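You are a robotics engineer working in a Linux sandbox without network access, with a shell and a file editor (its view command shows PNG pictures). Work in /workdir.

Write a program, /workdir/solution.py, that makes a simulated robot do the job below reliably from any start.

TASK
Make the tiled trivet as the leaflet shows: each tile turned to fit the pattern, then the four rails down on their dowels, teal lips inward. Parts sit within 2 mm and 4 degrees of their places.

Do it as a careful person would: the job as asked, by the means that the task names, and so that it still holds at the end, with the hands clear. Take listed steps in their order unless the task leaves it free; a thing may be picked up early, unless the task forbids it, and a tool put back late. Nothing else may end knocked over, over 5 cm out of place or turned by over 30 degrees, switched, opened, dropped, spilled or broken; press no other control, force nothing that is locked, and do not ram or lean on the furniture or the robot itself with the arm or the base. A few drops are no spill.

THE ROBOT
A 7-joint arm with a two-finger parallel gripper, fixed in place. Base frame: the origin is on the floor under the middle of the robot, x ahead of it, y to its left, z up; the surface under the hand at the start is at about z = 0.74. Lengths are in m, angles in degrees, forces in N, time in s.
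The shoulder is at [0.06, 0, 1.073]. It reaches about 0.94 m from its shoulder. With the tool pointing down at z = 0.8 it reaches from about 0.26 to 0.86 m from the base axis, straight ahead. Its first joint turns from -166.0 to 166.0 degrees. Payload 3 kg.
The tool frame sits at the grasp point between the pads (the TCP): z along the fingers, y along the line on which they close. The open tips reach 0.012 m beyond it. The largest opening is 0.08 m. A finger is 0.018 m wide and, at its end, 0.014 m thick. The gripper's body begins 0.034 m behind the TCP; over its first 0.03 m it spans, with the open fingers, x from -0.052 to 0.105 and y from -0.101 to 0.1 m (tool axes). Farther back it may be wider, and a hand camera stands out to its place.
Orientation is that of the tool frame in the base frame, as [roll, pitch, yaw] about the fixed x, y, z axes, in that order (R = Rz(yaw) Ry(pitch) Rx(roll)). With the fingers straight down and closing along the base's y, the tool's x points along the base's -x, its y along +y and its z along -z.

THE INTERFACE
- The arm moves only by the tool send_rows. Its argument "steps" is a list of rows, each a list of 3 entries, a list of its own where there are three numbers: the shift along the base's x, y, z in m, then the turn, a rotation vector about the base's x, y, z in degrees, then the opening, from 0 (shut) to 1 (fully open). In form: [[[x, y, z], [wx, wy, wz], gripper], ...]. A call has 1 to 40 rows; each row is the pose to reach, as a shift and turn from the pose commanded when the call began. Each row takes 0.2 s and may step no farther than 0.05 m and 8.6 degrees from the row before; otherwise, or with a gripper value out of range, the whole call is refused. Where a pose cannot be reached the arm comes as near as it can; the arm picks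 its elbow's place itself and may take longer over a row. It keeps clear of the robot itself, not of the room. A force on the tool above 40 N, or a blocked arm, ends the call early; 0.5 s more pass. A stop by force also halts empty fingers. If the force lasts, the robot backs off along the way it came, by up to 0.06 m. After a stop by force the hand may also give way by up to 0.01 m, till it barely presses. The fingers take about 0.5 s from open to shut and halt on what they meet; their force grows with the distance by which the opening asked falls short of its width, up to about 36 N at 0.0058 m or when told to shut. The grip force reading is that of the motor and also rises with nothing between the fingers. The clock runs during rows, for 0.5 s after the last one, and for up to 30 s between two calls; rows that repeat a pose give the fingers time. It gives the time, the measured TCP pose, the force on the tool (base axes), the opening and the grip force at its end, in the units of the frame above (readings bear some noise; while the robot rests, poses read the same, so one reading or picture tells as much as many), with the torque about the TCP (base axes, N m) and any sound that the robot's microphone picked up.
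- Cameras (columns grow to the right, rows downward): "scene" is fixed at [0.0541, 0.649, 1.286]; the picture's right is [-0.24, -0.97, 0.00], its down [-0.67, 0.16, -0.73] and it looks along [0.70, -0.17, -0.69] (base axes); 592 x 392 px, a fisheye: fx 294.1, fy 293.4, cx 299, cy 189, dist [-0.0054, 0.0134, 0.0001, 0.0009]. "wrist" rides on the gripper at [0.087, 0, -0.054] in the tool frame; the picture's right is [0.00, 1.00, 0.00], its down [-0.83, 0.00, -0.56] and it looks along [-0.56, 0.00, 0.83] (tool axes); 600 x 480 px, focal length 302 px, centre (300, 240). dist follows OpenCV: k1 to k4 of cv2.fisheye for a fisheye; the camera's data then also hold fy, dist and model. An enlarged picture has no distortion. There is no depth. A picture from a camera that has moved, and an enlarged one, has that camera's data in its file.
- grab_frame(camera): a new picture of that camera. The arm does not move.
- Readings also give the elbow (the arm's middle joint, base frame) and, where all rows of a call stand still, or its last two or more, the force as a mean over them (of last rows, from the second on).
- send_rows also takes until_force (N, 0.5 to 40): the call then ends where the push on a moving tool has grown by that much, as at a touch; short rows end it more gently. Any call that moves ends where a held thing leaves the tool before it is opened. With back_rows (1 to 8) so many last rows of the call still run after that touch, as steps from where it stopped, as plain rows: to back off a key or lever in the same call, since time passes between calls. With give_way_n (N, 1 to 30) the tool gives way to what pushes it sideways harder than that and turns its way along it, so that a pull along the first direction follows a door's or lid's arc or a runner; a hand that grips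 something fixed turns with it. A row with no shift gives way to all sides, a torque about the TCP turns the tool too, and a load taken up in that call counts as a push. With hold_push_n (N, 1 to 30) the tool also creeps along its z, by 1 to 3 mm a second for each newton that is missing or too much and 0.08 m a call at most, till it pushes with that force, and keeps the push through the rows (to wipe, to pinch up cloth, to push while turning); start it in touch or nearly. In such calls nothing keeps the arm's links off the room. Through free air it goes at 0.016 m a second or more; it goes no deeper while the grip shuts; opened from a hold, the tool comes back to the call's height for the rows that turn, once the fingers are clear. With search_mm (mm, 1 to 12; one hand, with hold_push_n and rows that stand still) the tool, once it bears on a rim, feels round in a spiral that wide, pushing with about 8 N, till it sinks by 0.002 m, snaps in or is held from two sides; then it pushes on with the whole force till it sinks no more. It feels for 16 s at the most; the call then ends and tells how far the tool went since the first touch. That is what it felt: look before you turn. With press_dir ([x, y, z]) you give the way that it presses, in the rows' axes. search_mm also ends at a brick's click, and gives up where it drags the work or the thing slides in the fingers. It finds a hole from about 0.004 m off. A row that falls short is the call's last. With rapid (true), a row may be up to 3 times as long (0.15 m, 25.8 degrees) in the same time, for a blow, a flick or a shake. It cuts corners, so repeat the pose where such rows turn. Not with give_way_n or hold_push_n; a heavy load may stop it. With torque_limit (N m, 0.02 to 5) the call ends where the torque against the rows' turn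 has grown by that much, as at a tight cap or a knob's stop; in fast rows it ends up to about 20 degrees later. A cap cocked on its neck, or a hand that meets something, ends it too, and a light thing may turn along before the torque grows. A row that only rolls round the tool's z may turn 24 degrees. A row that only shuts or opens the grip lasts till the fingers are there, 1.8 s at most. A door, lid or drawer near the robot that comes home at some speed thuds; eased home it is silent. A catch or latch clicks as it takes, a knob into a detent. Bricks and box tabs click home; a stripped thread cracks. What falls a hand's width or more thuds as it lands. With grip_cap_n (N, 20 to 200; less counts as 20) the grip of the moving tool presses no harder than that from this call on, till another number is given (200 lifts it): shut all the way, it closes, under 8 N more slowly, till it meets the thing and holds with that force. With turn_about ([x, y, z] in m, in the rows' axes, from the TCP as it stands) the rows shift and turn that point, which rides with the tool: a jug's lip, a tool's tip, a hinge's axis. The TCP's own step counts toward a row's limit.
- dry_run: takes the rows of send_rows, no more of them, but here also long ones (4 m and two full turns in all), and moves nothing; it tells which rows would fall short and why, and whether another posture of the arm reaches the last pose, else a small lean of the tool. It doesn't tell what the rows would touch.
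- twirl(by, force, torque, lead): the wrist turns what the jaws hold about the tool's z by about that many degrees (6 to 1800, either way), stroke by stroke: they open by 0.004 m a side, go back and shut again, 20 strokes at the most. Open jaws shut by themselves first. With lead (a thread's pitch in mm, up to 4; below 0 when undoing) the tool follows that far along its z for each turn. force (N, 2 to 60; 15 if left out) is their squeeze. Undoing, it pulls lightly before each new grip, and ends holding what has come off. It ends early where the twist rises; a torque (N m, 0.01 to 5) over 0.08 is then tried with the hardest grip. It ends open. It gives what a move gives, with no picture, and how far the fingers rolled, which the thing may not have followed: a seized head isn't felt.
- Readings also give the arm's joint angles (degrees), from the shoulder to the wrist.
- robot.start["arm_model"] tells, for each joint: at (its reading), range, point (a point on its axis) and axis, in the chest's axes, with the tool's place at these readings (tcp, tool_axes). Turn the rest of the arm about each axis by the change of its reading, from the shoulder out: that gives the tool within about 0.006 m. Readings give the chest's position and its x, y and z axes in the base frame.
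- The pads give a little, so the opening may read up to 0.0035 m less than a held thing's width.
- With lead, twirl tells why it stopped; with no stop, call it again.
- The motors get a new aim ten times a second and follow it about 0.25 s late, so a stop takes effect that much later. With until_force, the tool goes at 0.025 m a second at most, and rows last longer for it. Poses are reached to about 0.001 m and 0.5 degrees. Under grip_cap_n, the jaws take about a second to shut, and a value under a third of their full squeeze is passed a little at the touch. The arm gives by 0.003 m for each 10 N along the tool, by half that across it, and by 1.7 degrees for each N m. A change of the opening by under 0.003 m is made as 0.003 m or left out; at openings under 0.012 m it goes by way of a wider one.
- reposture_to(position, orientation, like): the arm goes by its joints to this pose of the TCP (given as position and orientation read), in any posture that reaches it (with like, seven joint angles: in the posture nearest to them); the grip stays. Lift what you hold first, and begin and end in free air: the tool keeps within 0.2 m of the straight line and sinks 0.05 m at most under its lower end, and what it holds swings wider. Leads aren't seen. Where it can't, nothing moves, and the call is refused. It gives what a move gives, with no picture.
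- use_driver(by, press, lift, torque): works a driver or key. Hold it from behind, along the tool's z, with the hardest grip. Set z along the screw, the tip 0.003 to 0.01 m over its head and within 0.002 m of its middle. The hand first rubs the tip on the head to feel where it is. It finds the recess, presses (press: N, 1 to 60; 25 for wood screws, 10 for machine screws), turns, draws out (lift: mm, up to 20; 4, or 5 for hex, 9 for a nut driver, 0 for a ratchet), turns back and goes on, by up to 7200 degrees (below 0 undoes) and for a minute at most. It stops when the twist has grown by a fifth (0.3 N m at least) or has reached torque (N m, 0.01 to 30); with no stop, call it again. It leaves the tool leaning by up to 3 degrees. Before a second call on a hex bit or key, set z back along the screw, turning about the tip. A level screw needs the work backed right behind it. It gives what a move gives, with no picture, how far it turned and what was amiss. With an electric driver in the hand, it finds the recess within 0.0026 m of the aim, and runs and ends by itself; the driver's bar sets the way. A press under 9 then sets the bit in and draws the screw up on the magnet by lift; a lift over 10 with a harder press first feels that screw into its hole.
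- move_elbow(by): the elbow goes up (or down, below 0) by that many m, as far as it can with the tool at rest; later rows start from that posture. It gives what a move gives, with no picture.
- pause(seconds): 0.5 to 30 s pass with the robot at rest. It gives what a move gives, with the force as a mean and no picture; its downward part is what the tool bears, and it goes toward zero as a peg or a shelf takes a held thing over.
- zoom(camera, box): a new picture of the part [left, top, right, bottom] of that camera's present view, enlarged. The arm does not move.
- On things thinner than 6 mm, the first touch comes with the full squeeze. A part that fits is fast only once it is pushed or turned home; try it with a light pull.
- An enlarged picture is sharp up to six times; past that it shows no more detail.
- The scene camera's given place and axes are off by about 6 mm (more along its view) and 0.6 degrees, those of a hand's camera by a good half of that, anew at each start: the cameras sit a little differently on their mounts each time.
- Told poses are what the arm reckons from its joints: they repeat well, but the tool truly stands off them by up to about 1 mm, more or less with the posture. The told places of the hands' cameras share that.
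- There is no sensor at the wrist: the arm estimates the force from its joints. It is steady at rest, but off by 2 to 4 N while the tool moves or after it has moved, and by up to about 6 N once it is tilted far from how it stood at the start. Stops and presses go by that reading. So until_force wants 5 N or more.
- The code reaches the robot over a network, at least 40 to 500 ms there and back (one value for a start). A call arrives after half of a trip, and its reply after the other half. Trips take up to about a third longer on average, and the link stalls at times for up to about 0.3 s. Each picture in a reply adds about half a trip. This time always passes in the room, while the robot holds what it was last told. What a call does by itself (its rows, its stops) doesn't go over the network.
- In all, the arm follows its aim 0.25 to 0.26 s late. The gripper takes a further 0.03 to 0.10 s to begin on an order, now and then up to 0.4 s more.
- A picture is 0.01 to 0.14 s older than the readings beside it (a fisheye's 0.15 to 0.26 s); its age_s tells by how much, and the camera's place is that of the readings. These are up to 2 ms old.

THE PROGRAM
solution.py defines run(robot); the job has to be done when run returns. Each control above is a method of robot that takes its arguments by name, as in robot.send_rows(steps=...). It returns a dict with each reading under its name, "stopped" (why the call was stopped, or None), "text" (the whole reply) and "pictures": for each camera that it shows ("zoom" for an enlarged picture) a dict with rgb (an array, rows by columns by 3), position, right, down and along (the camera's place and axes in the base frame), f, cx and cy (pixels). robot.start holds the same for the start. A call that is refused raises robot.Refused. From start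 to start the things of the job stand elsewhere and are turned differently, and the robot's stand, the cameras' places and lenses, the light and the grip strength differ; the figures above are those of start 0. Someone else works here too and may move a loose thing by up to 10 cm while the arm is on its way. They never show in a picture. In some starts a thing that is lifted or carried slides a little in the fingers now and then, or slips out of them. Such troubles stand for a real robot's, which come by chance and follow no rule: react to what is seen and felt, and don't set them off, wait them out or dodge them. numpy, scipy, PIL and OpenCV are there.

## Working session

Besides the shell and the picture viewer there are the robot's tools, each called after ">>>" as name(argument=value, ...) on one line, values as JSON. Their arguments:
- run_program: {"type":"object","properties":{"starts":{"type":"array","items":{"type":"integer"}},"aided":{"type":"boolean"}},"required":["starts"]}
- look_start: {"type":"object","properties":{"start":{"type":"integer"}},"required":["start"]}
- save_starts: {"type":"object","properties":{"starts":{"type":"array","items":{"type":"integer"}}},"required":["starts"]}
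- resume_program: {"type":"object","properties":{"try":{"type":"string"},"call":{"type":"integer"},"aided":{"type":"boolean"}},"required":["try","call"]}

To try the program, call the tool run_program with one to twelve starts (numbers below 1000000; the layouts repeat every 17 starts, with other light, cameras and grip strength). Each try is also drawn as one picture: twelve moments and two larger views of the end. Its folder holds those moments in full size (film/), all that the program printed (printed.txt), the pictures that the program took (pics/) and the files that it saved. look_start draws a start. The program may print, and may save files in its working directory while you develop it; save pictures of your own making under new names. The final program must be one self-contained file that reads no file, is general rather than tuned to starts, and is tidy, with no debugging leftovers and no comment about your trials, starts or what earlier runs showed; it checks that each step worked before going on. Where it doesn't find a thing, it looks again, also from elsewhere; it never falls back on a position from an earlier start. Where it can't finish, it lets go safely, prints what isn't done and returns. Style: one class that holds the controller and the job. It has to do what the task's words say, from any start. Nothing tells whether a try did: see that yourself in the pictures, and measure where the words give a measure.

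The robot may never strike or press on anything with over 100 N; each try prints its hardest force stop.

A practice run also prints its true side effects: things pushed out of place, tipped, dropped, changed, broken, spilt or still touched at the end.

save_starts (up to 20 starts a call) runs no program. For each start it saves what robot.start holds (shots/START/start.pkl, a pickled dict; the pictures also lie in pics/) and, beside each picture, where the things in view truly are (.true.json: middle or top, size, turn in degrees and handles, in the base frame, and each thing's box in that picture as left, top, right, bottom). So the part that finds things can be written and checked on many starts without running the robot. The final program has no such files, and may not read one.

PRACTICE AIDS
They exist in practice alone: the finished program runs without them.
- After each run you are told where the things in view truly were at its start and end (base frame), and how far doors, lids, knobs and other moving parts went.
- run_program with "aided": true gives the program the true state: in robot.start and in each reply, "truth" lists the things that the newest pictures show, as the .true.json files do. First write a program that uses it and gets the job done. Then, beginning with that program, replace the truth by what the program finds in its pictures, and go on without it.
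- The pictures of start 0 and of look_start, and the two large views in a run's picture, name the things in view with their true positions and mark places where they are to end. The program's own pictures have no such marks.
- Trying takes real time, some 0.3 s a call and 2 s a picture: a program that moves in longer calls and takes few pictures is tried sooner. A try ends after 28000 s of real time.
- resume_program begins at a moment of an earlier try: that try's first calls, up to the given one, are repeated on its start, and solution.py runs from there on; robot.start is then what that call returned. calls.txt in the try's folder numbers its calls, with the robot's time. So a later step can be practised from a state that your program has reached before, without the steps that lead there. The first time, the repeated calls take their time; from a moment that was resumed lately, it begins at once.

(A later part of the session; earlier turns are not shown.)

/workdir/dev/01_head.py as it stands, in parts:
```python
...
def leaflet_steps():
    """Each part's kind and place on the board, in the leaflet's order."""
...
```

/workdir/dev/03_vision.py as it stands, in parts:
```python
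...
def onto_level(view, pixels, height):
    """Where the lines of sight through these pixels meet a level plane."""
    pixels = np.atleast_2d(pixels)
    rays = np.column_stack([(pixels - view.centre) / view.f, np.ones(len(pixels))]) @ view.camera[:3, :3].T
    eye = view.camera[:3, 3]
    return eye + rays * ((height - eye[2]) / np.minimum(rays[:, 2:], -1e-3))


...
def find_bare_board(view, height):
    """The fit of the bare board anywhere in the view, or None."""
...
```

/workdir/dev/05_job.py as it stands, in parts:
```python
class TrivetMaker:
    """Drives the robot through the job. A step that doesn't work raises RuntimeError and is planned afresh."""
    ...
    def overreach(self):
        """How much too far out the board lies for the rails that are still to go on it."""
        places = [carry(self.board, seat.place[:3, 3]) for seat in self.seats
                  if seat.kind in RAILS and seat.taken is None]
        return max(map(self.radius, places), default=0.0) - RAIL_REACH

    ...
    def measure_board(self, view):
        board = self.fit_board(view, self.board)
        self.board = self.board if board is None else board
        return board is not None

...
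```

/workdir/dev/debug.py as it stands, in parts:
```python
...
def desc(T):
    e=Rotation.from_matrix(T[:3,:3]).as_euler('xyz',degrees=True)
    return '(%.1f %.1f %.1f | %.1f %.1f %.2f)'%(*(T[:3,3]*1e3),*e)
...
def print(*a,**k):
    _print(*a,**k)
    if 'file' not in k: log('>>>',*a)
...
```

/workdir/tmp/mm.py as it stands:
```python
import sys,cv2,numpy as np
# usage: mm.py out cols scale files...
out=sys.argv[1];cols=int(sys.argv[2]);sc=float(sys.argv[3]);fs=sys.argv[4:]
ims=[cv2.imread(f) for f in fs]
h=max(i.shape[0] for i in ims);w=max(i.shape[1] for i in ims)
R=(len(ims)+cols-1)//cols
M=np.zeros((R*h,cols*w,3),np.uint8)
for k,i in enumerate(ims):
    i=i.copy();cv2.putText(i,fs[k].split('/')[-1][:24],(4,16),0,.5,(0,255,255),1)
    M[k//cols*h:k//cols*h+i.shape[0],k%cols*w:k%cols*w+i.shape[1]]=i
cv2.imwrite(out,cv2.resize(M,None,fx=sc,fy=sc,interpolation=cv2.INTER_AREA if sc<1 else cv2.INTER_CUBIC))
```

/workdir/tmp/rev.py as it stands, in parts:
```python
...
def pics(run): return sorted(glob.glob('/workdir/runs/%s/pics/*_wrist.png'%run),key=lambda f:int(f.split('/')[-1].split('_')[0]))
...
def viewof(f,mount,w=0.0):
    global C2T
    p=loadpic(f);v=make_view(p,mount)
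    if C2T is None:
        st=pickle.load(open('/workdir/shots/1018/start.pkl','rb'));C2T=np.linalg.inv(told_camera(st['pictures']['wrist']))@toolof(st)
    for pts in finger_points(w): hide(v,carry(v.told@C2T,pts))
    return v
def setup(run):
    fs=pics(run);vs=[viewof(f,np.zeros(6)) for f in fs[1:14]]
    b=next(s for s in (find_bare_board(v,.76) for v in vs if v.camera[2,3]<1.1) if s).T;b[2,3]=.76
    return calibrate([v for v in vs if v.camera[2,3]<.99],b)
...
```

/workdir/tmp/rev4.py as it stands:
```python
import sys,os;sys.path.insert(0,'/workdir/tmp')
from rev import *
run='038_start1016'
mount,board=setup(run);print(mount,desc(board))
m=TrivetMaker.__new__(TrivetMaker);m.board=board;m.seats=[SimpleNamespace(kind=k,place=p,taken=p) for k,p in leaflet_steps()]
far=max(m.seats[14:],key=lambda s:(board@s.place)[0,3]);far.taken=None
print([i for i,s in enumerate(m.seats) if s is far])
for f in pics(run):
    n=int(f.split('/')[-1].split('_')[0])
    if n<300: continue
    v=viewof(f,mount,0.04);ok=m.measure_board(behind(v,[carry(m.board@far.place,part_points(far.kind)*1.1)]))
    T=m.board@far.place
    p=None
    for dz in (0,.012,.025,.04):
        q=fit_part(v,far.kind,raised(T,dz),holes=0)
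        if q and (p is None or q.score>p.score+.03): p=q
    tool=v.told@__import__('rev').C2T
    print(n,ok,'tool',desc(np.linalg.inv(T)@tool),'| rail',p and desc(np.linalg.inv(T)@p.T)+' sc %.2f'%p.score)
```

```bash
cd /workdir && python tmp/judge.py <<'EOF'
1019: blue tile middle [0.491, 0.644, 0.765], turned -135.0 degrees; green tile middle [0.565, 0.496, 0.765], turned 45.0 degrees; green tile middle [0.491, 0.496, 0.765], turned -45.0 degrees; blue tile middle [0.528, 0.459, 0.765], turned 45.0 degrees; green tile middle [0.528, 0.607, 0.765], turned 135.0 degrees; yellow tile middle [0.527, 0.533, 0.765], turned 45.0 degrees; yellow tile middle [0.491, 0.57, 0.765], turned -135.0 degrees; green tile middle [0.564, 0.57, 0.765], turned 135.0 degrees; blue tile middle [0.417, 0.57, 0.765], turned -45.0 degrees; green tile middle [0.453, 0.533, 0.765], turned -45.0 degrees; green tile middle [0.454, 0.607, 0.765], turned -135.0 degrees; blue tile middle [0.601, 0.533, 0.765], turned 135.0 degrees; long rail middle [0.447, 0.489, 0.767], turned -45.0 degrees; long rail middle [0.571, 0.614, 0.767], turned 135.0 degrees; short rail middle [0.428, 0.633, 0.767], turned -135.0 degrees; short rail middle [0.59, 0.471, 0.767], turned 45.0 degrees
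1020: blue tile middle [0.527, 0.608, 0.765], turned -135.0 degrees; green tile middle [0.489, 0.571, 0.765], turned -135.0 degrees; green tile middle [0.526, 0.462, 0.765], turned -45.0 degrees; blue tile middle [0.452, 0.535, 0.765], turned -45.0 degrees; green tile middle [0.563, 0.572, 0.765], turned 135.0 degrees; yellow tile middle [0.563, 0.498, 0.765], turned 45.0 degrees; yellow tile middle [0.526, 0.535, 0.765], turned -135.0 degrees; green tile middle [0.6, 0.535, 0.765], turned 135.0 degrees; blue tile middle [0.563, 0.424, 0.765], turned 45.0 degrees; green tile middle [0.489, 0.498, 0.765], turned -45.0 degrees; green tile middle [0.6, 0.461, 0.765], turned 45.0 degrees; blue tile middle [0.636, 0.498, 0.765], turned 135.0 degrees; long rail middle [0.482, 0.454, 0.767], turned -45.0 degrees; long rail middle [0.607, 0.579, 0.767], turned 135.0 degrees; short rail middle [0.463, 0.597, 0.767], turned -135.0 degrees; short rail middle [0.625, 0.435, 0.767], turned 45.0 degrees
1021: blue tile middle [0.752, 0.058, 0.765], turned -180.0 degrees; green tile middle [0.7, 0.057, 0.765], turned 180.0 degrees; green tile middle [0.648, -0.046, 0.765], turned -90.0 degrees; blue tile middle [0.648, -0.098, 0.765], turned 0.0 degrees; green tile middle [0.752, 0.005, 0.765], turned 90.0 degrees; yellow tile middle [0.7, 0.006, 0.765], turned 180.0 degrees; yellow tile middle [0.7, -0.046, 0.765], turned 0.0 degrees; green tile middle [0.7, -0.098, 0.765], turned 0.0 degrees; blue tile middle [0.648, 0.058, 0.765], turned -90.0 degrees; green tile middle [0.752, -0.046, 0.765], turned 90.0 degrees; green tile middle [0.648, 0.006, 0.765], turned -90.0 degrees; blue tile middle [0.752, -0.099, 0.765], turned 90.0 degrees; long rail middle [0.789, -0.02, 0.767], turned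 90.0 degrees; long rail middle [0.612, -0.02, 0.767], turned -90.0 degrees; short rail middle [0.7, 0.094, 0.767], turned 180.0 degrees; short rail middle [0.7, -0.135, 0.767], turned 0.0 degrees
1022: blue tile middle [0.752, -0.098, 0.765], turned 91.0 degrees; green tile middle [0.7, 0.058, 0.765], turned 180.0 degrees; green tile middle [0.648, -0.046, 0.765], turned -90.0 degrees; blue tile middle [0.648, -0.098, 0.765], turned 0.0 degrees; green tile middle [0.752, 0.006, 0.765], turned 90.0 degrees; yellow tile middle [0.7, -0.046, 0.765], turned 0.0 degrees; yellow tile middle [0.7, 0.006, 0.765], turned -180.0 degrees; green tile middle [0.7, -0.098, 0.765], turned 0.0 degrees; blue tile middle [0.648, 0.058, 0.765], turned -90.0 degrees; green tile middle [0.752, -0.046, 0.765], turned 90.0 degrees; green tile middle [0.648, 0.006, 0.765], turned -90.0 degrees; blue tile middle [0.752, 0.058, 0.765], turned -180.0 degrees; long rail middle [0.789, -0.02, 0.767], turned 90.0 degrees; long rail middle [0.612, -0.02, 0.767], turned -90.0 degrees; short rail middle [0.7, -0.135, 0.767], turned 0.0 degrees; short rail middle [0.7, 0.094, 0.767], turned -180.0 degrees
EOF
sed -e "s/038_start1016/040_start1021/" -e "s/far=max(/far=(max if len(sys.argv)>1 else min)(/" tmp/rev4.py > tmp/rev6.py; OMP_NUM_THREADS=1 python tmp/rev6.py | grep -v None; OMP_NUM_THREADS=1 python tmp/rev6.py far | grep -v None
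```

```text
1019 16 parts; worst xy 1.0 mm, z 0.0 mm; turn offsets {'yellow tile': [-90], 'green tile': [90], 'blue tile': [-180], 'short rail': [0], 'long rail': [0]}
1020 16 parts; worst xy 1.1 mm, z 0.0 mm; turn offsets {'yellow tile': [-90], 'green tile': [90], 'blue tile': [-180], 'short rail': [0], 'long rail': [0]}
1021 16 parts; worst xy 0.8 mm, z 0.0 mm; turn offsets {'yellow tile': [-90], 'green tile': [90], 'blue tile': [-180], 'short rail': [0], 'long rail': [0]}
1022 16 parts; worst xy 0.4 mm, z 0.0 mm; turn offsets {'yellow tile': [-90], 'green tile': [90], 'blue tile': [-180, -179], 'short rail': [0], 'long rail': [0]}
[ 0.00037653 -0.00227745  0.00071821  0.00662917 -0.00373905  0.00099081] (700.2 -20.1 760.0) rp 0.0 0.0 yaw 89.82
[14]
323 True tool (0.0 3.2 29.9) rp 179.9 -0.2 yaw 179.92 | rail (0.3 0.3 22.0) rp -1.0 0.4 yaw -0.16 sc 0.92
325 True tool (-0.3 3.2 24.8) rp 179.1 0.4 yaw 179.95 | rail (-0.0 0.4 16.9) rp -0.6 -0.2 yaw -0.13 sc 0.94
335 True tool (0.4 -0.1 58.0) rp -179.9 -0.2 yaw 179.94 | rail (-0.2 -0.5 7.7) rp 2.9 -3.1 yaw 0.33 sc 0.92
338 True tool (-1.1 1.8 54.5) rp 176.1 3.3 yaw -179.81 | rail (-0.3 -0.5 7.7) rp 2.1 -3.0 yaw 0.33 sc 0.95
343 True tool (-0.1 3.2 30.2) rp -179.7 0.1 yaw 179.84 | rail (-0.2 0.2 22.6) rp -1.9 0.0 yaw -0.08 sc 0.92
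345 True tool (1.1 3.0 23.9) rp 179.6 0.0 yaw -179.62 | rail (0.9 0.1 16.3) rp -0.9 0.1 yaw 0.47 sc 0.95
351 True tool (0.2 3.6 29.2) rp 179.2 -0.0 yaw 179.95 | rail (0.2 0.7 21.6) rp 1.8 3.6 yaw -0.10 sc 0.92
353 True tool (0.0 4.1 24.0) rp -179.3 3.3 yaw -179.60 | rail (0.5 0.9 16.6) rp 0.2 0.3 yaw 0.25 sc 0.95
364 True tool (-0.1 0.7 50.1) rp 180.0 -0.0 yaw -179.74 | rail (0.5 0.1 -0.1) rp -0.4 0.1 yaw 0.07 sc 0.90
387 True tool (31.7 90.6 134.7) rp 179.9 -30.2 yaw 178.52 | rail (0.6 -0.2 -1.1) rp -0.2 0.8 yaw -0.15 sc 0.94
389 True tool (1.8 122.9 135.1) rp 179.9 -29.9 yaw -91.64 | rail (0.0 -0.0 -0.5) rp -0.3 -0.5 yaw 0.22 sc 0.94
[ 0.00037653 -0.00227745  0.00071821  0.00662917 -0.00373905  0.00099081] (700.2 -20.1 760.0) rp 0.0 0.0 yaw 89.82
[15]
371 True tool (-0.8 3.6 29.8) rp -179.9 0.3 yaw 0.52 | rail (-0.1 -0.3 22.4) rp -1.3 0.1 yaw 0.34 sc 0.93
373 True tool (-1.2 4.0 23.9) rp -178.8 0.1 yaw 0.05 | rail (-0.5 0.3 16.4) rp -0.2 -0.1 yaw -0.13 sc 0.95
385 True tool (-0.2 0.4 42.9) rp 179.9 0.2 yaw 0.07 | rail (-0.0 -0.2 -0.6) rp 0.2 -0.1 yaw -0.02 sc 0.89
387 True tool (-31.7 92.9 134.9) rp 179.9 -30.2 yaw -1.53 | rail (-0.2 -0.3 -0.5) rp 0.1 -0.6 yaw 0.07 sc 0.95
```

>>> run_program(starts=[1023,1028,1052,1033])

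```text
start 1023: the program ran to its end; ended at 509 s after 295 calls; force stops 0; side effects: none; picture: runs/041_start1023/film.png
truly, at the start (base frame, m): blue tile middle [0.493, -0.283, 0.754], turned 2.0 degrees; green tile middle [0.649, -0.205, 0.754], turned 0.0 degrees; green tile middle [0.649, -0.127, 0.754], turned 177.0 degrees; blue tile middle [0.571, -0.127, 0.754], turned 179.0 degrees; green tile middle [0.73, -0.372, 0.745], turned 43.0 degrees; yellow tile middle [0.571, -0.283, 0.754], turned -2.0 degrees; yellow tile middle [0.649, -0.283, 0.754], turned 88.0 degrees; green tile middle [0.736, -0.191, 0.754], turned 90.0 degrees; blue tile middle [0.571, -0.205, 0.754], turned 93.0 degrees; green tile middle [0.493, -0.127, 0.754], turned 88.0 degrees; green tile middle [0.755, -0.112, 0.754], turned 45.0 degrees; blue tile middle [0.493, -0.205, 0.754], turned -178.0 degrees; long rail middle [0.642, 0.288, 0.756], turned 180.0 degrees; long rail middle [0.643, 0.408, 0.756], turned 180.0 degrees; short rail middle [0.642, 0.348, 0.756], turned 180.0 degrees; short rail middle [0.643, 0.468, 0.756], turned 180.0 degrees
truly, at the end (base frame, m): blue tile middle [0.752, 0.158, 0.765], turned -180.0 degrees; green tile middle [0.7, 0.002, 0.765], turned 0.0 degrees; green tile middle [0.7, 0.157, 0.765], turned -180.0 degrees; blue tile middle [0.648, 0.158, 0.765], turned -90.0 degrees; green tile middle [0.649, 0.054, 0.765], turned -90.0 degrees; yellow tile middle [0.7, 0.054, 0.765], turned 0.0 degrees; yellow tile middle [0.7, 0.105, 0.765], turned -180.0 degrees; green tile middle [0.648, 0.105, 0.765], turned -90.0 degrees; blue tile middle [0.752, 0.002, 0.765], turned 90.0 degrees; green tile middle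 [0.752, 0.106, 0.765], turned 90.0 degrees; green tile middle [0.752, 0.053, 0.765], turned 90.0 degrees; blue tile middle [0.648, 0.002, 0.765], turned 0.0 degrees; long rail middle [0.612, 0.08, 0.767], turned -90.0 degrees; long rail middle [0.789, 0.08, 0.767], turned 90.0 degrees; short rail middle [0.7, -0.035, 0.767], turned 0.0 degrees; short rail middle [0.7, 0.194, 0.767], turned 180.0 degrees
yellow tile: a yellow tile is no longer where it was
yellow tile: in place
yellow tile: in place
green tile: in place
green tile: in place
green tile: in place
green tile: in place
green tile: in place
green tile: in place
blue tile: in place
blue tile: in place
blue tile: in place
blue tile: in place
short rail: in place
short rail: in place
long rail: in place
long rail: in place
The trivet is made.

start 1028: the program ran to its end; ended at 618 s after 320 calls; force stops 0; side effects: none; picture: runs/041_start1028/film.png
truly, at the start (base frame, m): blue tile middle [0.508, -0.377, 0.752], turned -102.0 degrees; green tile middle [0.649, -0.255, 0.754], turned 0.0 degrees; green tile middle [0.649, -0.177, 0.754], turned 177.0 degrees; blue tile middle [0.571, -0.177, 0.754], turned 179.0 degrees; green tile middle [0.85, -0.179, 0.745], turned -180.0 degrees; yellow tile middle [0.577, -0.357, 0.754], turned 170.0 degrees; yellow tile middle [0.649, -0.333, 0.754], turned 88.0 degrees; green tile middle [0.727, -0.255, 0.754], turned -2.0 degrees; blue tile middle [0.571, -0.255, 0.754], turned 93.0 degrees; green tile middle [0.493, -0.177, 0.754], turned 88.0 degrees; green tile middle [0.747, -0.153, 0.754], turned -7.0 degrees; blue tile middle [0.494, -0.285, 0.754], turned -77.0 degrees; long rail middle [0.638, 0.235, 0.756], turned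 3.0 degrees; long rail middle [0.651, 0.37, 0.756], turned -177.0 degrees; short rail middle [0.653, 0.309, 0.756], turned -177.0 degrees; short rail middle [0.723, 0.44, 0.756], turned -171.0 degrees
truly, at the end (base frame, m): blue tile middle [0.752, 0.107, 0.765], turned 180.0 degrees; green tile middle [0.649, 0.056, 0.765], turned -90.0 degrees; green tile middle [0.752, 0.003, 0.765], turned 90.0 degrees; blue tile middle [0.648, -0.049, 0.765], turned 0.0 degrees; green tile middle [0.752, 0.055, 0.765], turned 90.0 degrees; yellow tile middle [0.7, 0.056, 0.765], turned 180.0 degrees; yellow tile middle [0.7, 0.004, 0.765], turned 0.0 degrees; green tile middle [0.7, 0.108, 0.765], turned -180.0 degrees; blue tile middle [0.648, 0.107, 0.765], turned -90.0 degrees; green tile middle [0.648, 0.003, 0.765], turned -90.0 degrees; green tile middle [0.7, -0.048, 0.765], turned 0.0 degrees; blue tile middle [0.752, -0.049, 0.765], turned 90.0 degrees; long rail middle [0.789, 0.03, 0.767], turned 90.0 degrees; long rail middle [0.612, 0.03, 0.767], turned -90.0 degrees; short rail middle [0.7, 0.144, 0.767], turned 180.0 degrees; short rail middle [0.7, -0.085, 0.767], turned 0.0 degrees
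yellow tile: in place
yellow tile: in place
green tile: the green tile slipped out of the fingers
green tile: in place
green tile: the green tile slipped out of the fingers
green tile: in place
green tile: in place
green tile: in place
green tile: in place
green tile: in place
blue tile: in place
blue tile: in place
blue tile: in place
blue tile: in place
short rail: in place
short rail: in place
long rail: in place
long rail: in place
The trivet is made.

start 1052: the program ran to its end; ended at 793 s after 342 calls; force stops 0; side effects: none; picture: runs/041_start1052/film.png
truly, at the start (base frame, m): blue tile middle [0.689, 0.149, 0.752], turned -12.0 degrees; green tile middle [0.71, 0.349, 0.754], turned 45.0 degrees; green tile middle [0.667, 0.404, 0.754], turned -36.0 degrees; blue tile middle [0.6, 0.349, 0.754], turned -136.0 degrees; green tile middle [0.871, 0.332, 0.752], turned -29.0 degrees; yellow tile middle [0.71, 0.239, 0.754], turned 43.0 degrees; yellow tile middle [0.765, 0.294, 0.754], turned 133.0 degrees; green tile middle [0.765, 0.404, 0.754], turned 43.0 degrees; blue tile middle [0.655, 0.294, 0.754], turned 138.0 degrees; green tile middle [0.544, 0.294, 0.754], turned 133.0 degrees; green tile middle [0.71, 0.46, 0.754], turned -132.0 degrees; blue tile middle [0.6, 0.239, 0.754], turned -133.0 degrees; long rail middle [0.407, 0.712, 0.754], turned -141.0 degrees; long rail middle [0.241, 0.763, 0.756], turned -135.0 degrees; short rail middle [0.284, 0.72, 0.756], turned -135.0 degrees; short rail middle [0.183, 0.821, 0.756], turned 34.0 degrees
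truly, at the end (base frame, m): blue tile middle [0.619, 0.515, 0.765], turned 124.0 degrees; green tile middle [0.489, 0.616, 0.765], turned -147.0 degrees; green tile middle [0.576, 0.486, 0.765], turned 33.0 degrees; blue tile middle [0.532, 0.458, 0.765], turned 33.0 degrees; green tile middle [0.562, 0.602, 0.765], turned 123.0 degrees; yellow tile middle [0.547, 0.529, 0.765], turned 33.0 degrees; yellow tile middle [0.518, 0.573, 0.765], turned -147.0 degrees; green tile middle [0.59, 0.558, 0.765], turned 123.0 degrees; blue tile middle [0.447, 0.588, 0.765], turned -57.0 degrees; green tile middle [0.503, 0.5, 0.765], turned -57.0 degrees; green tile middle [0.475, 0.544, 0.765], turned -57.0 degrees; blue tile middle [0.534, 0.645, 0.765], turned -147.0 degrees; long rail middle [0.607, 0.6, 0.767], turned 123.0 degrees; long rail middle [0.459, 0.503, 0.767], turned -57.0 degrees; short rail middle [0.47, 0.647, 0.767], turned -147.0 degrees; short rail middle [0.595, 0.456, 0.767], turned 33.0 degrees
yellow tile: in place
yellow tile: in place
green tile: in place
green tile: in place
green tile: in place
green tile: in place
green tile: in place
green tile: the board doesn't come nearer
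green tile: in place
blue tile: in place
blue tile: in place
blue tile: in place
blue tile: in place
short rail: in place
short rail: in place
long rail: in place
long rail: in place
The trivet is made.

start 1033: the program ran to its end; ended at 705 s after 322 calls; force stops 0; side effects: none; picture: runs/041_start1033/film.png
truly, at the start (base frame, m): blue tile middle [0.493, -0.283, 0.754], turned 2.0 degrees; green tile middle [0.649, -0.205, 0.754], turned 0.0 degrees; green tile middle [0.649, -0.127, 0.754], turned 177.0 degrees; blue tile middle [0.57, -0.095, 0.754], turned -15.0 degrees; green tile middle [0.742, -0.318, 0.754], turned 93.0 degrees; yellow tile middle [0.571, -0.283, 0.754], turned -2.0 degrees; yellow tile middle [0.649, -0.283, 0.754], turned 88.0 degrees; green tile middle [0.727, -0.205, 0.754], turned -2.0 degrees; blue tile middle [0.567, -0.216, 0.754], turned 179.0 degrees; green tile middle [0.493, -0.127, 0.754], turned 88.0 degrees; green tile middle [0.745, -0.128, 0.754], turned -68.0 degrees; blue tile middle [0.493, -0.205, 0.754], turned -178.0 degrees; long rail middle [0.635, 0.307, 0.756], turned 175.0 degrees; long rail middle [0.645, 0.426, 0.756], turned 175.0 degrees; short rail middle [0.64, 0.366, 0.756], turned 175.0 degrees; short rail middle [0.65, 0.486, 0.756], turned 175.0 degrees
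truly, at the end (base frame, m): blue tile middle [0.752, 0.158, 0.765], turned -180.0 degrees; green tile middle [0.7, 0.002, 0.765], turned 0.0 degrees; green tile middle [0.7, 0.158, 0.765], turned -180.0 degrees; blue tile middle [0.648, 0.157, 0.765], turned -90.0 degrees; green tile middle [0.648, 0.106, 0.765], turned -90.0 degrees; yellow tile middle [0.7, 0.106, 0.765], turned 180.0 degrees; yellow tile middle [0.7, 0.054, 0.765], turned 0.0 degrees; green tile middle [0.648, 0.053, 0.765], turned -90.0 degrees; blue tile middle [0.648, 0.002, 0.765], turned 0.0 degrees; green tile middle [0.752, 0.106, 0.765], turned 90.0 degrees; green tile middle [0.752, 0.054, 0.765], turned 90.0 degrees; blue tile middle [0.752, 0.002, 0.765], turned 90.0 degrees; long rail middle [0.611, 0.08, 0.767], turned -90.0 degrees; long rail middle [0.788, 0.08, 0.767], turned 90.0 degrees; short rail middle [0.7, -0.035, 0.767], turned 0.0 degrees; short rail middle [0.7, 0.194, 0.767], turned -180.0 degrees
yellow tile: in place
yellow tile: the yellow tile slipped out of the fingers
yellow tile: in place
green tile: in place
green tile: in place
green tile: in place
green tile: in place
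green tile: in place
green tile: in place
blue tile: in place
blue tile: the blue tile slipped out of the fingers
blue tile: in place
blue tile: in place
blue tile: in place
short rail: in place
short rail: in place
long rail: the long rail slipped out of the fingers
long rail: in place
long rail: in place
The trivet is made.
```

```bash
cd /workdir && python tmp/judge.py <<'EOF'
1023: blue tile middle [0.752, 0.158, 0.765], turned -180.0 degrees; green tile middle [0.7, 0.002, 0.765], turned 0.0 degrees; green tile middle [0.7, 0.157, 0.765], turned -180.0 degrees; blue tile middle [0.648, 0.158, 0.765], turned -90.0 degrees; green tile middle [0.649, 0.054, 0.765], turned -90.0 degrees; yellow tile middle [0.7, 0.054, 0.765], turned 0.0 degrees; yellow tile middle [0.7, 0.105, 0.765], turned -180.0 degrees; green tile middle [0.648, 0.105, 0.765], turned -90.0 degrees; blue tile middle [0.752, 0.002, 0.765], turned 90.0 degrees; green tile middle [0.752, 0.106, 0.765], turned 90.0 degrees; green tile middle [0.752, 0.053, 0.765], turned 90.0 degrees; blue tile middle [0.648, 0.002, 0.765], turned 0.0 degrees; long rail middle [0.612, 0.08, 0.767], turned -90.0 degrees; long rail middle [0.789, 0.08, 0.767], turned 90.0 degrees; short rail middle [0.7, -0.035, 0.767], turned 0.0 degrees; short rail middle [0.7, 0.194, 0.767], turned 180.0 degrees
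1028: blue tile middle [0.752, 0.107, 0.765], turned 180.0 degrees; green tile middle [0.649, 0.056, 0.765], turned -90.0 degrees; green tile middle [0.752, 0.003, 0.765], turned 90.0 degrees; blue tile middle [0.648, -0.049, 0.765], turned 0.0 degrees; green tile middle [0.752, 0.055, 0.765], turned 90.0 degrees; yellow tile middle [0.7, 0.056, 0.765], turned 180.0 degrees; yellow tile middle [0.7, 0.004, 0.765], turned 0.0 degrees; green tile middle [0.7, 0.108, 0.765], turned -180.0 degrees; blue tile middle [0.648, 0.107, 0.765], turned -90.0 degrees; green tile middle [0.648, 0.003, 0.765], turned -90.0 degrees; green tile middle [0.7, -0.048, 0.765], turned 0.0 degrees; blue tile middle [0.752, -0.049, 0.765], turned 90.0 degrees; long rail middle [0.789, 0.03, 0.767], turned 90.0 degrees; long rail middle [0.612, 0.03, 0.767], turned -90.0 degrees; short rail middle [0.7, 0.144, 0.767], turned 180.0 degrees; short rail middle [0.7, -0.085, 0.767], turned 0.0 degrees
1052: blue tile middle [0.619, 0.515, 0.765], turned 124.0 degrees; green tile middle [0.489, 0.616, 0.765], turned -147.0 degrees; green tile middle [0.576, 0.486, 0.765], turned 33.0 degrees; blue tile middle [0.532, 0.458, 0.765], turned 33.0 degrees; green tile middle [0.562, 0.602, 0.765], turned 123.0 degrees; yellow tile middle [0.547, 0.529, 0.765], turned 33.0 degrees; yellow tile middle [0.518, 0.573, 0.765], turned -147.0 degrees; green tile middle [0.59, 0.558, 0.765], turned 123.0 degrees; blue tile middle [0.447, 0.588, 0.765], turned -57.0 degrees; green tile middle [0.503, 0.5, 0.765], turned -57.0 degrees; green tile middle [0.475, 0.544, 0.765], turned -57.0 degrees; blue tile middle [0.534, 0.645, 0.765], turned -147.0 degrees; long rail middle [0.607, 0.6, 0.767], turned 123.0 degrees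; long rail middle [0.459, 0.503, 0.767], turned -57.0 degrees; short rail middle [0.47, 0.647, 0.767], turned -147.0 degrees; short rail middle [0.595, 0.456, 0.767], turned 33.0 degrees
1033: blue tile middle [0.752, 0.158, 0.765], turned -180.0 degrees; green tile middle [0.7, 0.002, 0.765], turned 0.0 degrees; green tile middle [0.7, 0.158, 0.765], turned -180.0 degrees; blue tile middle [0.648, 0.157, 0.765], turned -90.0 degrees; green tile middle [0.648, 0.106, 0.765], turned -90.0 degrees; yellow tile middle [0.7, 0.106, 0.765], turned 180.0 degrees; yellow tile middle [0.7, 0.054, 0.765], turned 0.0 degrees; green tile middle [0.648, 0.053, 0.765], turned -90.0 degrees; blue tile middle [0.648, 0.002, 0.765], turned 0.0 degrees; green tile middle [0.752, 0.106, 0.765], turned 90.0 degrees; green tile middle [0.752, 0.054, 0.765], turned 90.0 degrees; blue tile middle [0.752, 0.002, 0.765], turned 90.0 degrees; long rail middle [0.611, 0.08, 0.767], turned -90.0 degrees; long rail middle [0.788, 0.08, 0.767], turned 90.0 degrees; short rail middle [0.7, -0.035, 0.767], turned 0.0 degrees; short rail middle [0.7, 0.194, 0.767], turned -180.0 degrees
EOF
cat > tmp/rev7.py <<'EOF'
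import sys,os;sys.path.insert(0,'/workdir/tmp')
from rev import *
run='041_start1052'
mount,board=setup(run);print(desc(board))
m=TrivetMaker.__new__(TrivetMaker);m.board=board;m.seats=[SimpleNamespace(kind=k,place=p,taken=None) for k,p in leaflet_steps()]
m.arm=SimpleNamespace(shoulder=np.array([.06,0,1.07]))
print(m.overreach())
for f in pics(run)[10:90]:
    n=int(f.split('/')[-1].split('_')[0])
    v=viewof(f,mount,0.05)
    if np.linalg.norm(onto_level(v,v.centre,.76)[0]-m.board[:3,3])>.14: continue
    ok=m.measure_board(v)
    if not ok:
        s=find_bare_board(v,.76)
        if s: m.board=s.T;ok='found'
    print(n,ok,desc(m.board),'over %.1f'%(m.overreach()*1e3),'cam z %.2f'%v.camera[2,3])
EOF
OMP_NUM_THREADS=1 python tmp/rev7.py; grep -n "draw_board" runs/03[24]*/log.txt
```

```text
1023 16 parts; worst xy 0.8 mm, z 0.0 mm; turn offsets {'yellow tile': [-90], 'green tile': [90], 'blue tile': [-180], 'short rail': [0], 'long rail': [0]}
1028 16 parts; worst xy 0.8 mm, z 0.0 mm; turn offsets {'yellow tile': [-90], 'green tile': [90], 'blue tile': [-180], 'short rail': [0], 'long rail': [0]}
1052 16 parts; worst xy 1.4 mm, z 0.0 mm; turn offsets {'yellow tile': [-90], 'green tile': [90], 'blue tile': [-179, 180], 'short rail': [0], 'long rail': [0]}
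1033 16 parts; worst xy 0.8 mm, z 0.0 mm; turn offsets {'yellow tile': [-90], 'green tile': [90], 'blue tile': [-180], 'short rail': [0], 'long rail': [0]}
(544.5 586.4 760.0) rp 0.0 0.0 yaw 134.72
0.04202940660257437
48 found (532.3 550.9 759.6) rp 0.0 0.0 yaw 123.01 over 4.1 cam z 1.03
57 True (532.4 551.1 759.8) rp 0.0 0.0 yaw 123.03 over 4.3 cam z 0.85
59 True (532.3 551.0 760.0) rp 0.0 0.0 yaw 123.03 over 4.1 cam z 0.85
65 True (532.4 551.0 759.6) rp 0.0 0.0 yaw 123.03 over 4.2 cam z 0.87
73 True (532.1 551.0 759.9) rp 0.0 0.0 yaw 123.07 over 4.0 cam z 0.85
76 True (532.2 550.9 760.1) rp 0.0 0.0 yaw 123.07 over 4.0 cam z 0.85
81 True (532.0 550.6 759.8) rp 0.0 0.0 yaw 123.08 over 3.7 cam z 0.87
91 True (532.6 550.7 759.3) rp 0.0 0.0 yaw 123.15 over 4.2 cam z 0.85
93 True (532.9 550.4 759.5) rp 0.0 0.0 yaw 123.15 over 4.1 cam z 0.84
98 True (532.5 550.4 759.4) rp 0.0 0.0 yaw 123.14 over 3.9 cam z 0.87
107 False (532.5 550.4 759.4) rp 0.0 0.0 yaw 123.14 over 3.9 cam z 0.85
109 True (532.7 551.3 759.9) rp 0.0 0.0 yaw 123.01 over 4.6 cam z 0.84
114 True (532.5 551.4 759.8) rp 0.0 0.0 yaw 123.02 over 4.6 cam z 0.87
124 False (532.5 551.4 759.8) rp 0.0 0.0 yaw 123.02 over 4.6 cam z 0.85
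126 False (532.5 551.4 759.8) rp 0.0 0.0 yaw 123.02 over 4.6 cam z 0.84
131 True (532.6 551.4 759.6) rp 0.0 0.0 yaw 122.99 over 4.7 cam z 0.87
142 False (532.6 551.4 759.6) rp 0.0 0.0 yaw 122.99 over 4.7 cam z 0.86
144 False (532.6 551.4 759.6) rp 0.0 0.0 yaw 122.99 over 4.7 cam z 0.85
150 True (532.8 550.7 760.1) rp 0.0 0.0 yaw 123.20 over 4.3 cam z 0.88
158 False (532.8 550.7 760.1) rp 0.0 0.0 yaw 123.20 over 4.3 cam z 0.84
160 False (532.8 550.7 760.1) rp 0.0 0.0 yaw 123.20 over 4.3 cam z 0.83
165 False (532.8 550.7 760.1) rp 0.0 0.0 yaw 123.20 over 4.3 cam z 0.86
189 True (532.8 550.9 760.1) rp 0.0 0.0 yaw 123.07 over 4.4 cam z 1.03
208 False (532.8 550.9 760.1) rp 0.0 0.0 yaw 123.07 over 4.4 cam z 0.89
210 True (532.5 551.6 760.4) rp 0.0 0.0 yaw 123.11 over 4.8 cam z 0.88
214 True (532.0 551.5 760.5) rp 0.0 0.0 yaw 123.23 over 4.4 cam z 0.92
223 False (532.0 551.5 760.5) rp 0.0 0.0 yaw 123.23 over 4.4 cam z 0.85
225 False (532.0 551.5 760.5) rp 0.0 0.0 yaw 123.23 over 4.4 cam z 0.85
231 False (532.0 551.5 760.5) rp 0.0 0.0 yaw 123.23 over 4.4 cam z 0.87
240 False (532.0 551.5 760.5) rp 0.0 0.0 yaw 123.23 over 4.4 cam z 0.85
242 False (532.0 551.5 760.5) rp 0.0 0.0 yaw 123.23 over 4.4 cam z 0.85
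247 False (532.0 551.5 760.5) rp 0.0 0.0 yaw 123.23 over 4.4 cam z 0.88
255 False (532.0 551.5 760.5) rp 0.0 0.0 yaw 123.23 over 4.4 cam z 0.85
258 False (532.0 551.5 760.5) rp 0.0 0.0 yaw 123.23 over 4.4 cam z 0.85
262 False (532.0 551.5 760.5) rp 0.0 0.0 yaw 123.23 over 4.4 cam z 0.88
275 False (532.0 551.5 760.5) rp 0.0 0.0 yaw 123.23 over 4.4 cam z 0.88
277 False (532.0 551.5 760.5) rp 0.0 0.0 yaw 123.23 over 4.4 cam z 0.87
281 False (532.0 551.5 760.5) rp 0.0 0.0 yaw 123.23 over 4.4 cam z 0.90
283 True (533.4 551.0 759.7) rp 0.0 0.0 yaw 123.05 over 4.9 cam z 1.00
286 True (533.3 550.2 759.9) rp 0.0 0.0 yaw 122.98 over 4.2 cam z 1.00
288 True (532.3 550.9 760.0) rp 0.0 0.0 yaw 123.06 over 4.1 cam z 0.99
295 False (532.3 550.9 760.0) rp 0.0 0.0 yaw 123.06 over 4.1 cam z 0.86
297 False (532.3 550.9 760.0) rp 0.0 0.0 yaw 123.06 over 4.1 cam z 0.85
308 False (532.3 550.9 760.0) rp 0.0 0.0 yaw 123.06 over 4.1 cam z 0.87
315 False (532.3 550.9 760.0) rp 0.0 0.0 yaw 123.06 over 4.1 cam z 0.84
317 False (532.3 550.9 760.0) rp 0.0 0.0 yaw 123.06 over 4.1 cam z 0.84
328 False (532.3 550.9 760.0) rp 0.0 0.0 yaw 123.06 over 4.1 cam z 0.88
335 False (532.3 550.9 760.0) rp 0.0 0.0 yaw 123.06 over 4.1 cam z 0.86
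337 False (532.3 550.9 760.0) rp 0.0 0.0 yaw 123.06 over 4.1 cam z 0.85
349 False (532.3 550.9 760.0) rp 0.0 0.0 yaw 123.06 over 4.1 cam z 0.88
368 False (532.3 550.9 760.0) rp 0.0 0.0 yaw 123.06 over 4.1 cam z 0.86
370 False (532.3 550.9 760.0) rp 0.0 0.0 yaw 123.06 over 4.1 cam z 0.85
380 False (532.3 550.9 760.0) rp 0.0 0.0 yaw 123.06 over 4.1 cam z 0.86
383 False (532.3 550.9 760.0) rp 0.0 0.0 yaw 123.06 over 4.1 cam z 0.99
runs/034_start32/log.txt:45:draw_board ('(521.0 552.9 761.1 | 0.0 0.0 132.42)', np.float64(0.0007892625488936655)) cpu 1.5
runs/034_start49/log.txt:45:draw_board ('(528.2 547.8 759.7 | 0.0 0.0 126.02)', np.float64(0.0003201002520981655)) cpu 2.1
```

View /workdir/runs/041_start1052/film.png

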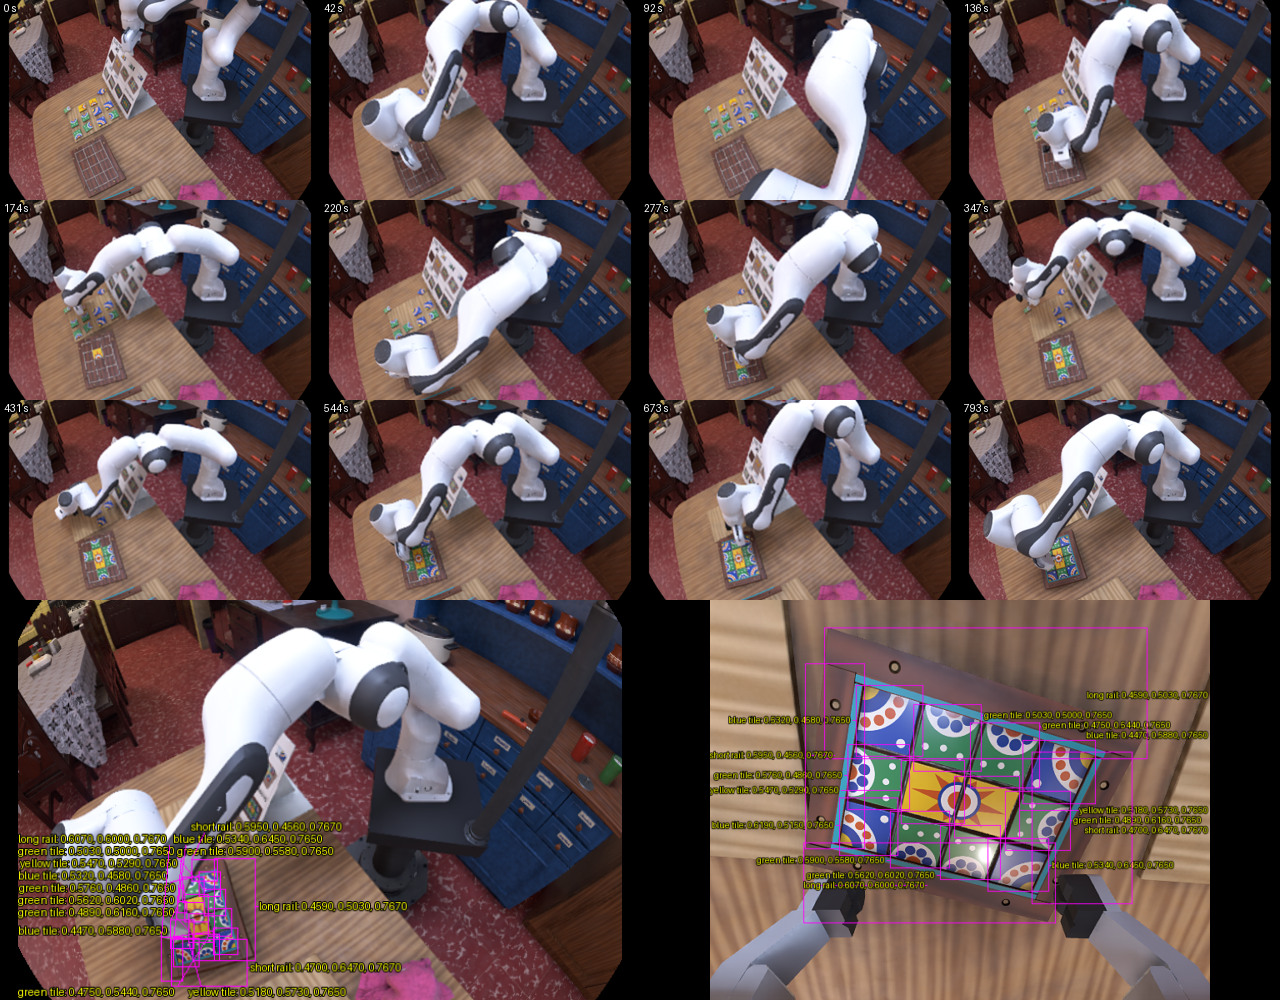

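```bash
cd /workdir && ls runs/041_start1052/pics | grep "wrist.png" | head -20 | tr '\n' ' '; P=runs/041_start1052/pics; ls runs/034_start49/pics | grep "wrist.png" | head -20 | tr '\n' ' '; python tmp/mm.py tmp/o.png 2 1 $P/048_wrist.png $P/189_wrist.png $P/283_wrist.png $P/286_wrist.png; sed -n 30,46p runs/034_start49/log.txt | cut -c1-260;  sed -n 30,46p runs/034_start32/log.txt | cut -c1-260
```

```text
000_wrist.png 003_wrist.png 006_wrist.png 009_wrist.png 012_wrist.png 014_wrist.png 017_wrist.png 019_wrist.png 022_wrist.png 026_wrist.png 033_wrist.png 036_wrist.png 038_wrist.png 048_wrist.png 051_wrist.png 057_wrist.png 059_wrist.png 065_wrist.png 067_wrist.png 073_wrist.png 000_wrist.png 004_wrist.png 006_wrist.png 009_wrist.png 012_wrist.png 014_wrist.png 017_wrist.png 019_wrist.png 022_wrist.png 025_wrist.png 032_wrist.png 035_wrist.png 044_wrist.png 047_wrist.png 054_wrist.png 057_wrist.png 062_wrist.png 065_wrist.png 071_wrist.png 074_wrist.png    #23 t81 send_rows n11 d[-306.4   65.2  131. ] w[13.2 -7.2 21.9] g0.00  -> [257.1 632.2 936.3] q[ 51  24  22 113 -16  30  10] F[0.3, -0.6, 0.4] w0.0000  
   #24 grab_frame
take_stock (16, 4) cpu 3.8
   #25 t90 send_rows n15 d[ 387.7 -356.4   34.3] w[-28.6   8.8  -0.8] g0.00  -> [645.  275.4 970.1] q[ 20  29  10  91 -16  72 -36] F[-2.4, 0.9, -0.1] w0.0000  
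   #26 grab_frame
take_stock (17, 11) cpu 2.5
find_parts ('(612.4 152.0 739.9 | 0.0 0.0 44.95)', 'lo(404.0 694.4 779.3 | 0.0 0.0 -139.98) d9.53; gr(710.5 457.8 756.5 | 0.0 0.0 137.69) d10.12; lo(239.5 763.9 763.3 | 0.0 0.0 -135.04) d1.77; sh(184.9 818.5 762.0 | 0.0 0.0 33.82) d1.78; lo(406.9 712.1 760.3 |
   #27 t96 send_rows n12 d[-118.3  254.9 -178.2] w[14.4 -4.5  0. ] g0.00  -> [526.2 531.5 792.2] q[ 37  50  14  87 -16  45 -15] F[1.2, -1.0, 1.5] w0.0000  
   #28 t100 send_rows n15 d[  0.1  -0.5 -27.2] w[0.1 0.  0.1] g0.00 {'until_force': 7} -> [526.1 530.7 771.7] q[ 38  52  14  86 -16  44 -14] F[-1.4, 0.1, 3.6] w0.0000 stopped in row 13: the force on the tool changed by as much as was asked; the commanded pose 
   #29 t106 send_rows n27 d[-33.  -39.9   0. ] w[0. 0. 0.] g0.00 {'hold_push_n': 15, 'press_dir': [-0.0, -0.0, -1.0]} -> [495.7 496.1 771.8] q[ 36  45  14 100 -16  36 -13] F[1.7, 6.4, 18.7] w0.0000  
   #30 t108 send_rows n3 d[ 0.  0. 38.] w[0. 0. 0.] g0.00  -> [492.9 490.3 799. ] q[ 35  42  15 102 -16  38 -14] F[1.0, 1.5, -1.0] w0.0000  
   #31 t110 send_rows n1 d[0. 0. 0.] w[0 0 0] g0.50  -> [493.4 490.8 799. ] q[ 35  42  15 102 -16  39 -14] F[0.1, 0.9, 1.5] w0.0399  
   #32 t112 send_rows n6 d[-20.7   7.5 115.2] w[ 13.1  -7.3 -21.4] g0.50  -> [472.5 498.5 914.2] q[ 37  23  13 117 -11  25   8] F[1.3, 0.0, -1.2] w0.0399  
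   #33 grab_frame
find_board (True, '(528.2 547.8 759.7 | 0.0 0.0 126.02)') cpu 1.9
draw_board ('(528.2 547.8 759.7 | 0.0 0.0 126.02)', np.float64(0.0003201002520981655)) cpu 2.1
best_grasp ('yellow tile', '(709.2 236.7 762.4 | 0.0 0.0 132.81)', 'grip', '(0.0 0.0 7.3 | y-90 s0)', 'cost 0.4 q [ 20.  49.  -0.  91.  -0.  40. -23.]') cpu 0.3
   #23 t71 send_rows n11 d[-306.2   66.   132.4] w[13.3 -7.2 22.1] g0.00  -> [256.8 634.7 938.3] q[ 54  24  20 112 -15  31  10] F[1.7, -1.2, -2.3] w0.0000  
   #24 grab_frame
take_stock (15, 4) cpu 3.8
   #25 t79 send_rows n15 d[ 390.3 -357.6   36.5] w[-28.4   9.2  -0.5] g0.00  -> [647.8 276.6 975.2] q[ 22  29   8  90 -14  72 -38] F[-0.6, 0.0, -0.3] w0.0000  
   #26 grab_frame
take_stock (16, 11) cpu 2.4
find_parts ('(611.9 154.9 740.9 | 0.0 0.0 44.93)', 'gr(710.5 458.8 760.9 | 0.0 0.0 138.02) d10.35; sh(184.4 820.5 763.2 | 0.0 0.0 33.46) d1.76; lo(239.0 765.2 764.9 | 0.0 0.0 -135.01) d1.90; lo(406.2 713.1 762.6 | -17.9 -1.9 -141.05) d2.01; sh(281.2 722.2 765.
   #27 t85 send_rows n12 d[-121.1  255.2 -182.3] w[14.1 -4.7 -0. ] g0.00  -> [526.  532.4 792.9] q[ 38  50  13  86 -14  45 -15] F[-0.6, 0.1, -1.9] w0.0000  
   #28 t88 send_rows n15 d[  0.2  -0.2 -27. ] w[0.1 0.  0. ] g0.00 {'until_force': 7} -> [525.9 532.3 773. ] q[ 39  52  12  86 -14  44 -15] F[-0.2, 0.8, -2.0] w0.0000 stopped in row 13: the force on the tool changed by as much as was asked; the commanded pose 
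   #29 t94 send_rows n28 d[-33.6 -40.6   0. ] w[0. 0. 0.] g0.00 {'hold_push_n': 15, 'press_dir': [-0.0, -0.0, -1.0]} -> [498.  498.5 772.9] q[ 37  45  13 100 -15  36 -14] F[10.5, 12.6, 13.5] w0.0000  
   #30 t96 send_rows n3 d[ 0.  0. 38.] w[0. 0. 0.] g0.00  -> [492.4 491.4 798.6] q[ 36  41  14 102 -14  38 -15] F[0.1, 0.5, -2.9] w0.0000  
   #31 t97 send_rows n1 d[0. 0. 0.] w[0 0 0] g0.50  -> [492.4 491.5 798.7] q[ 36  41  14 102 -14  38 -15] F[0.1, 0.6, -3.0] w0.0399  
   #32 t99 send_rows n6 d[-19.9   8.1 116.5] w[ 13.2  -7.3 -21.6] g0.50  -> [472.6 500.3 915.5] q[ 39  23  12 117 -10  26   7] F[1.0, -1.4, -1.5] w0.0399  
   #33 grab_frame
find_board (True, '(521.0 552.9 761.1 | 0.0 0.0 132.42)') cpu 1.4
draw_board ('(521.0 552.9 761.1 | 0.0 0.0 132.42)', np.float64(0.0007892625488936655)) cpu 1.5
best_grasp ('yellow tile', '(764.7 293.0 762.5 | 0.0 0.0 -137.15)', 'grip', '(0.0 0.0 7.3 | y180 s0)', 'cost 0.4 q [ 23.  63.   0.  64.   0.  53. -20.]') cpu 0.2
```

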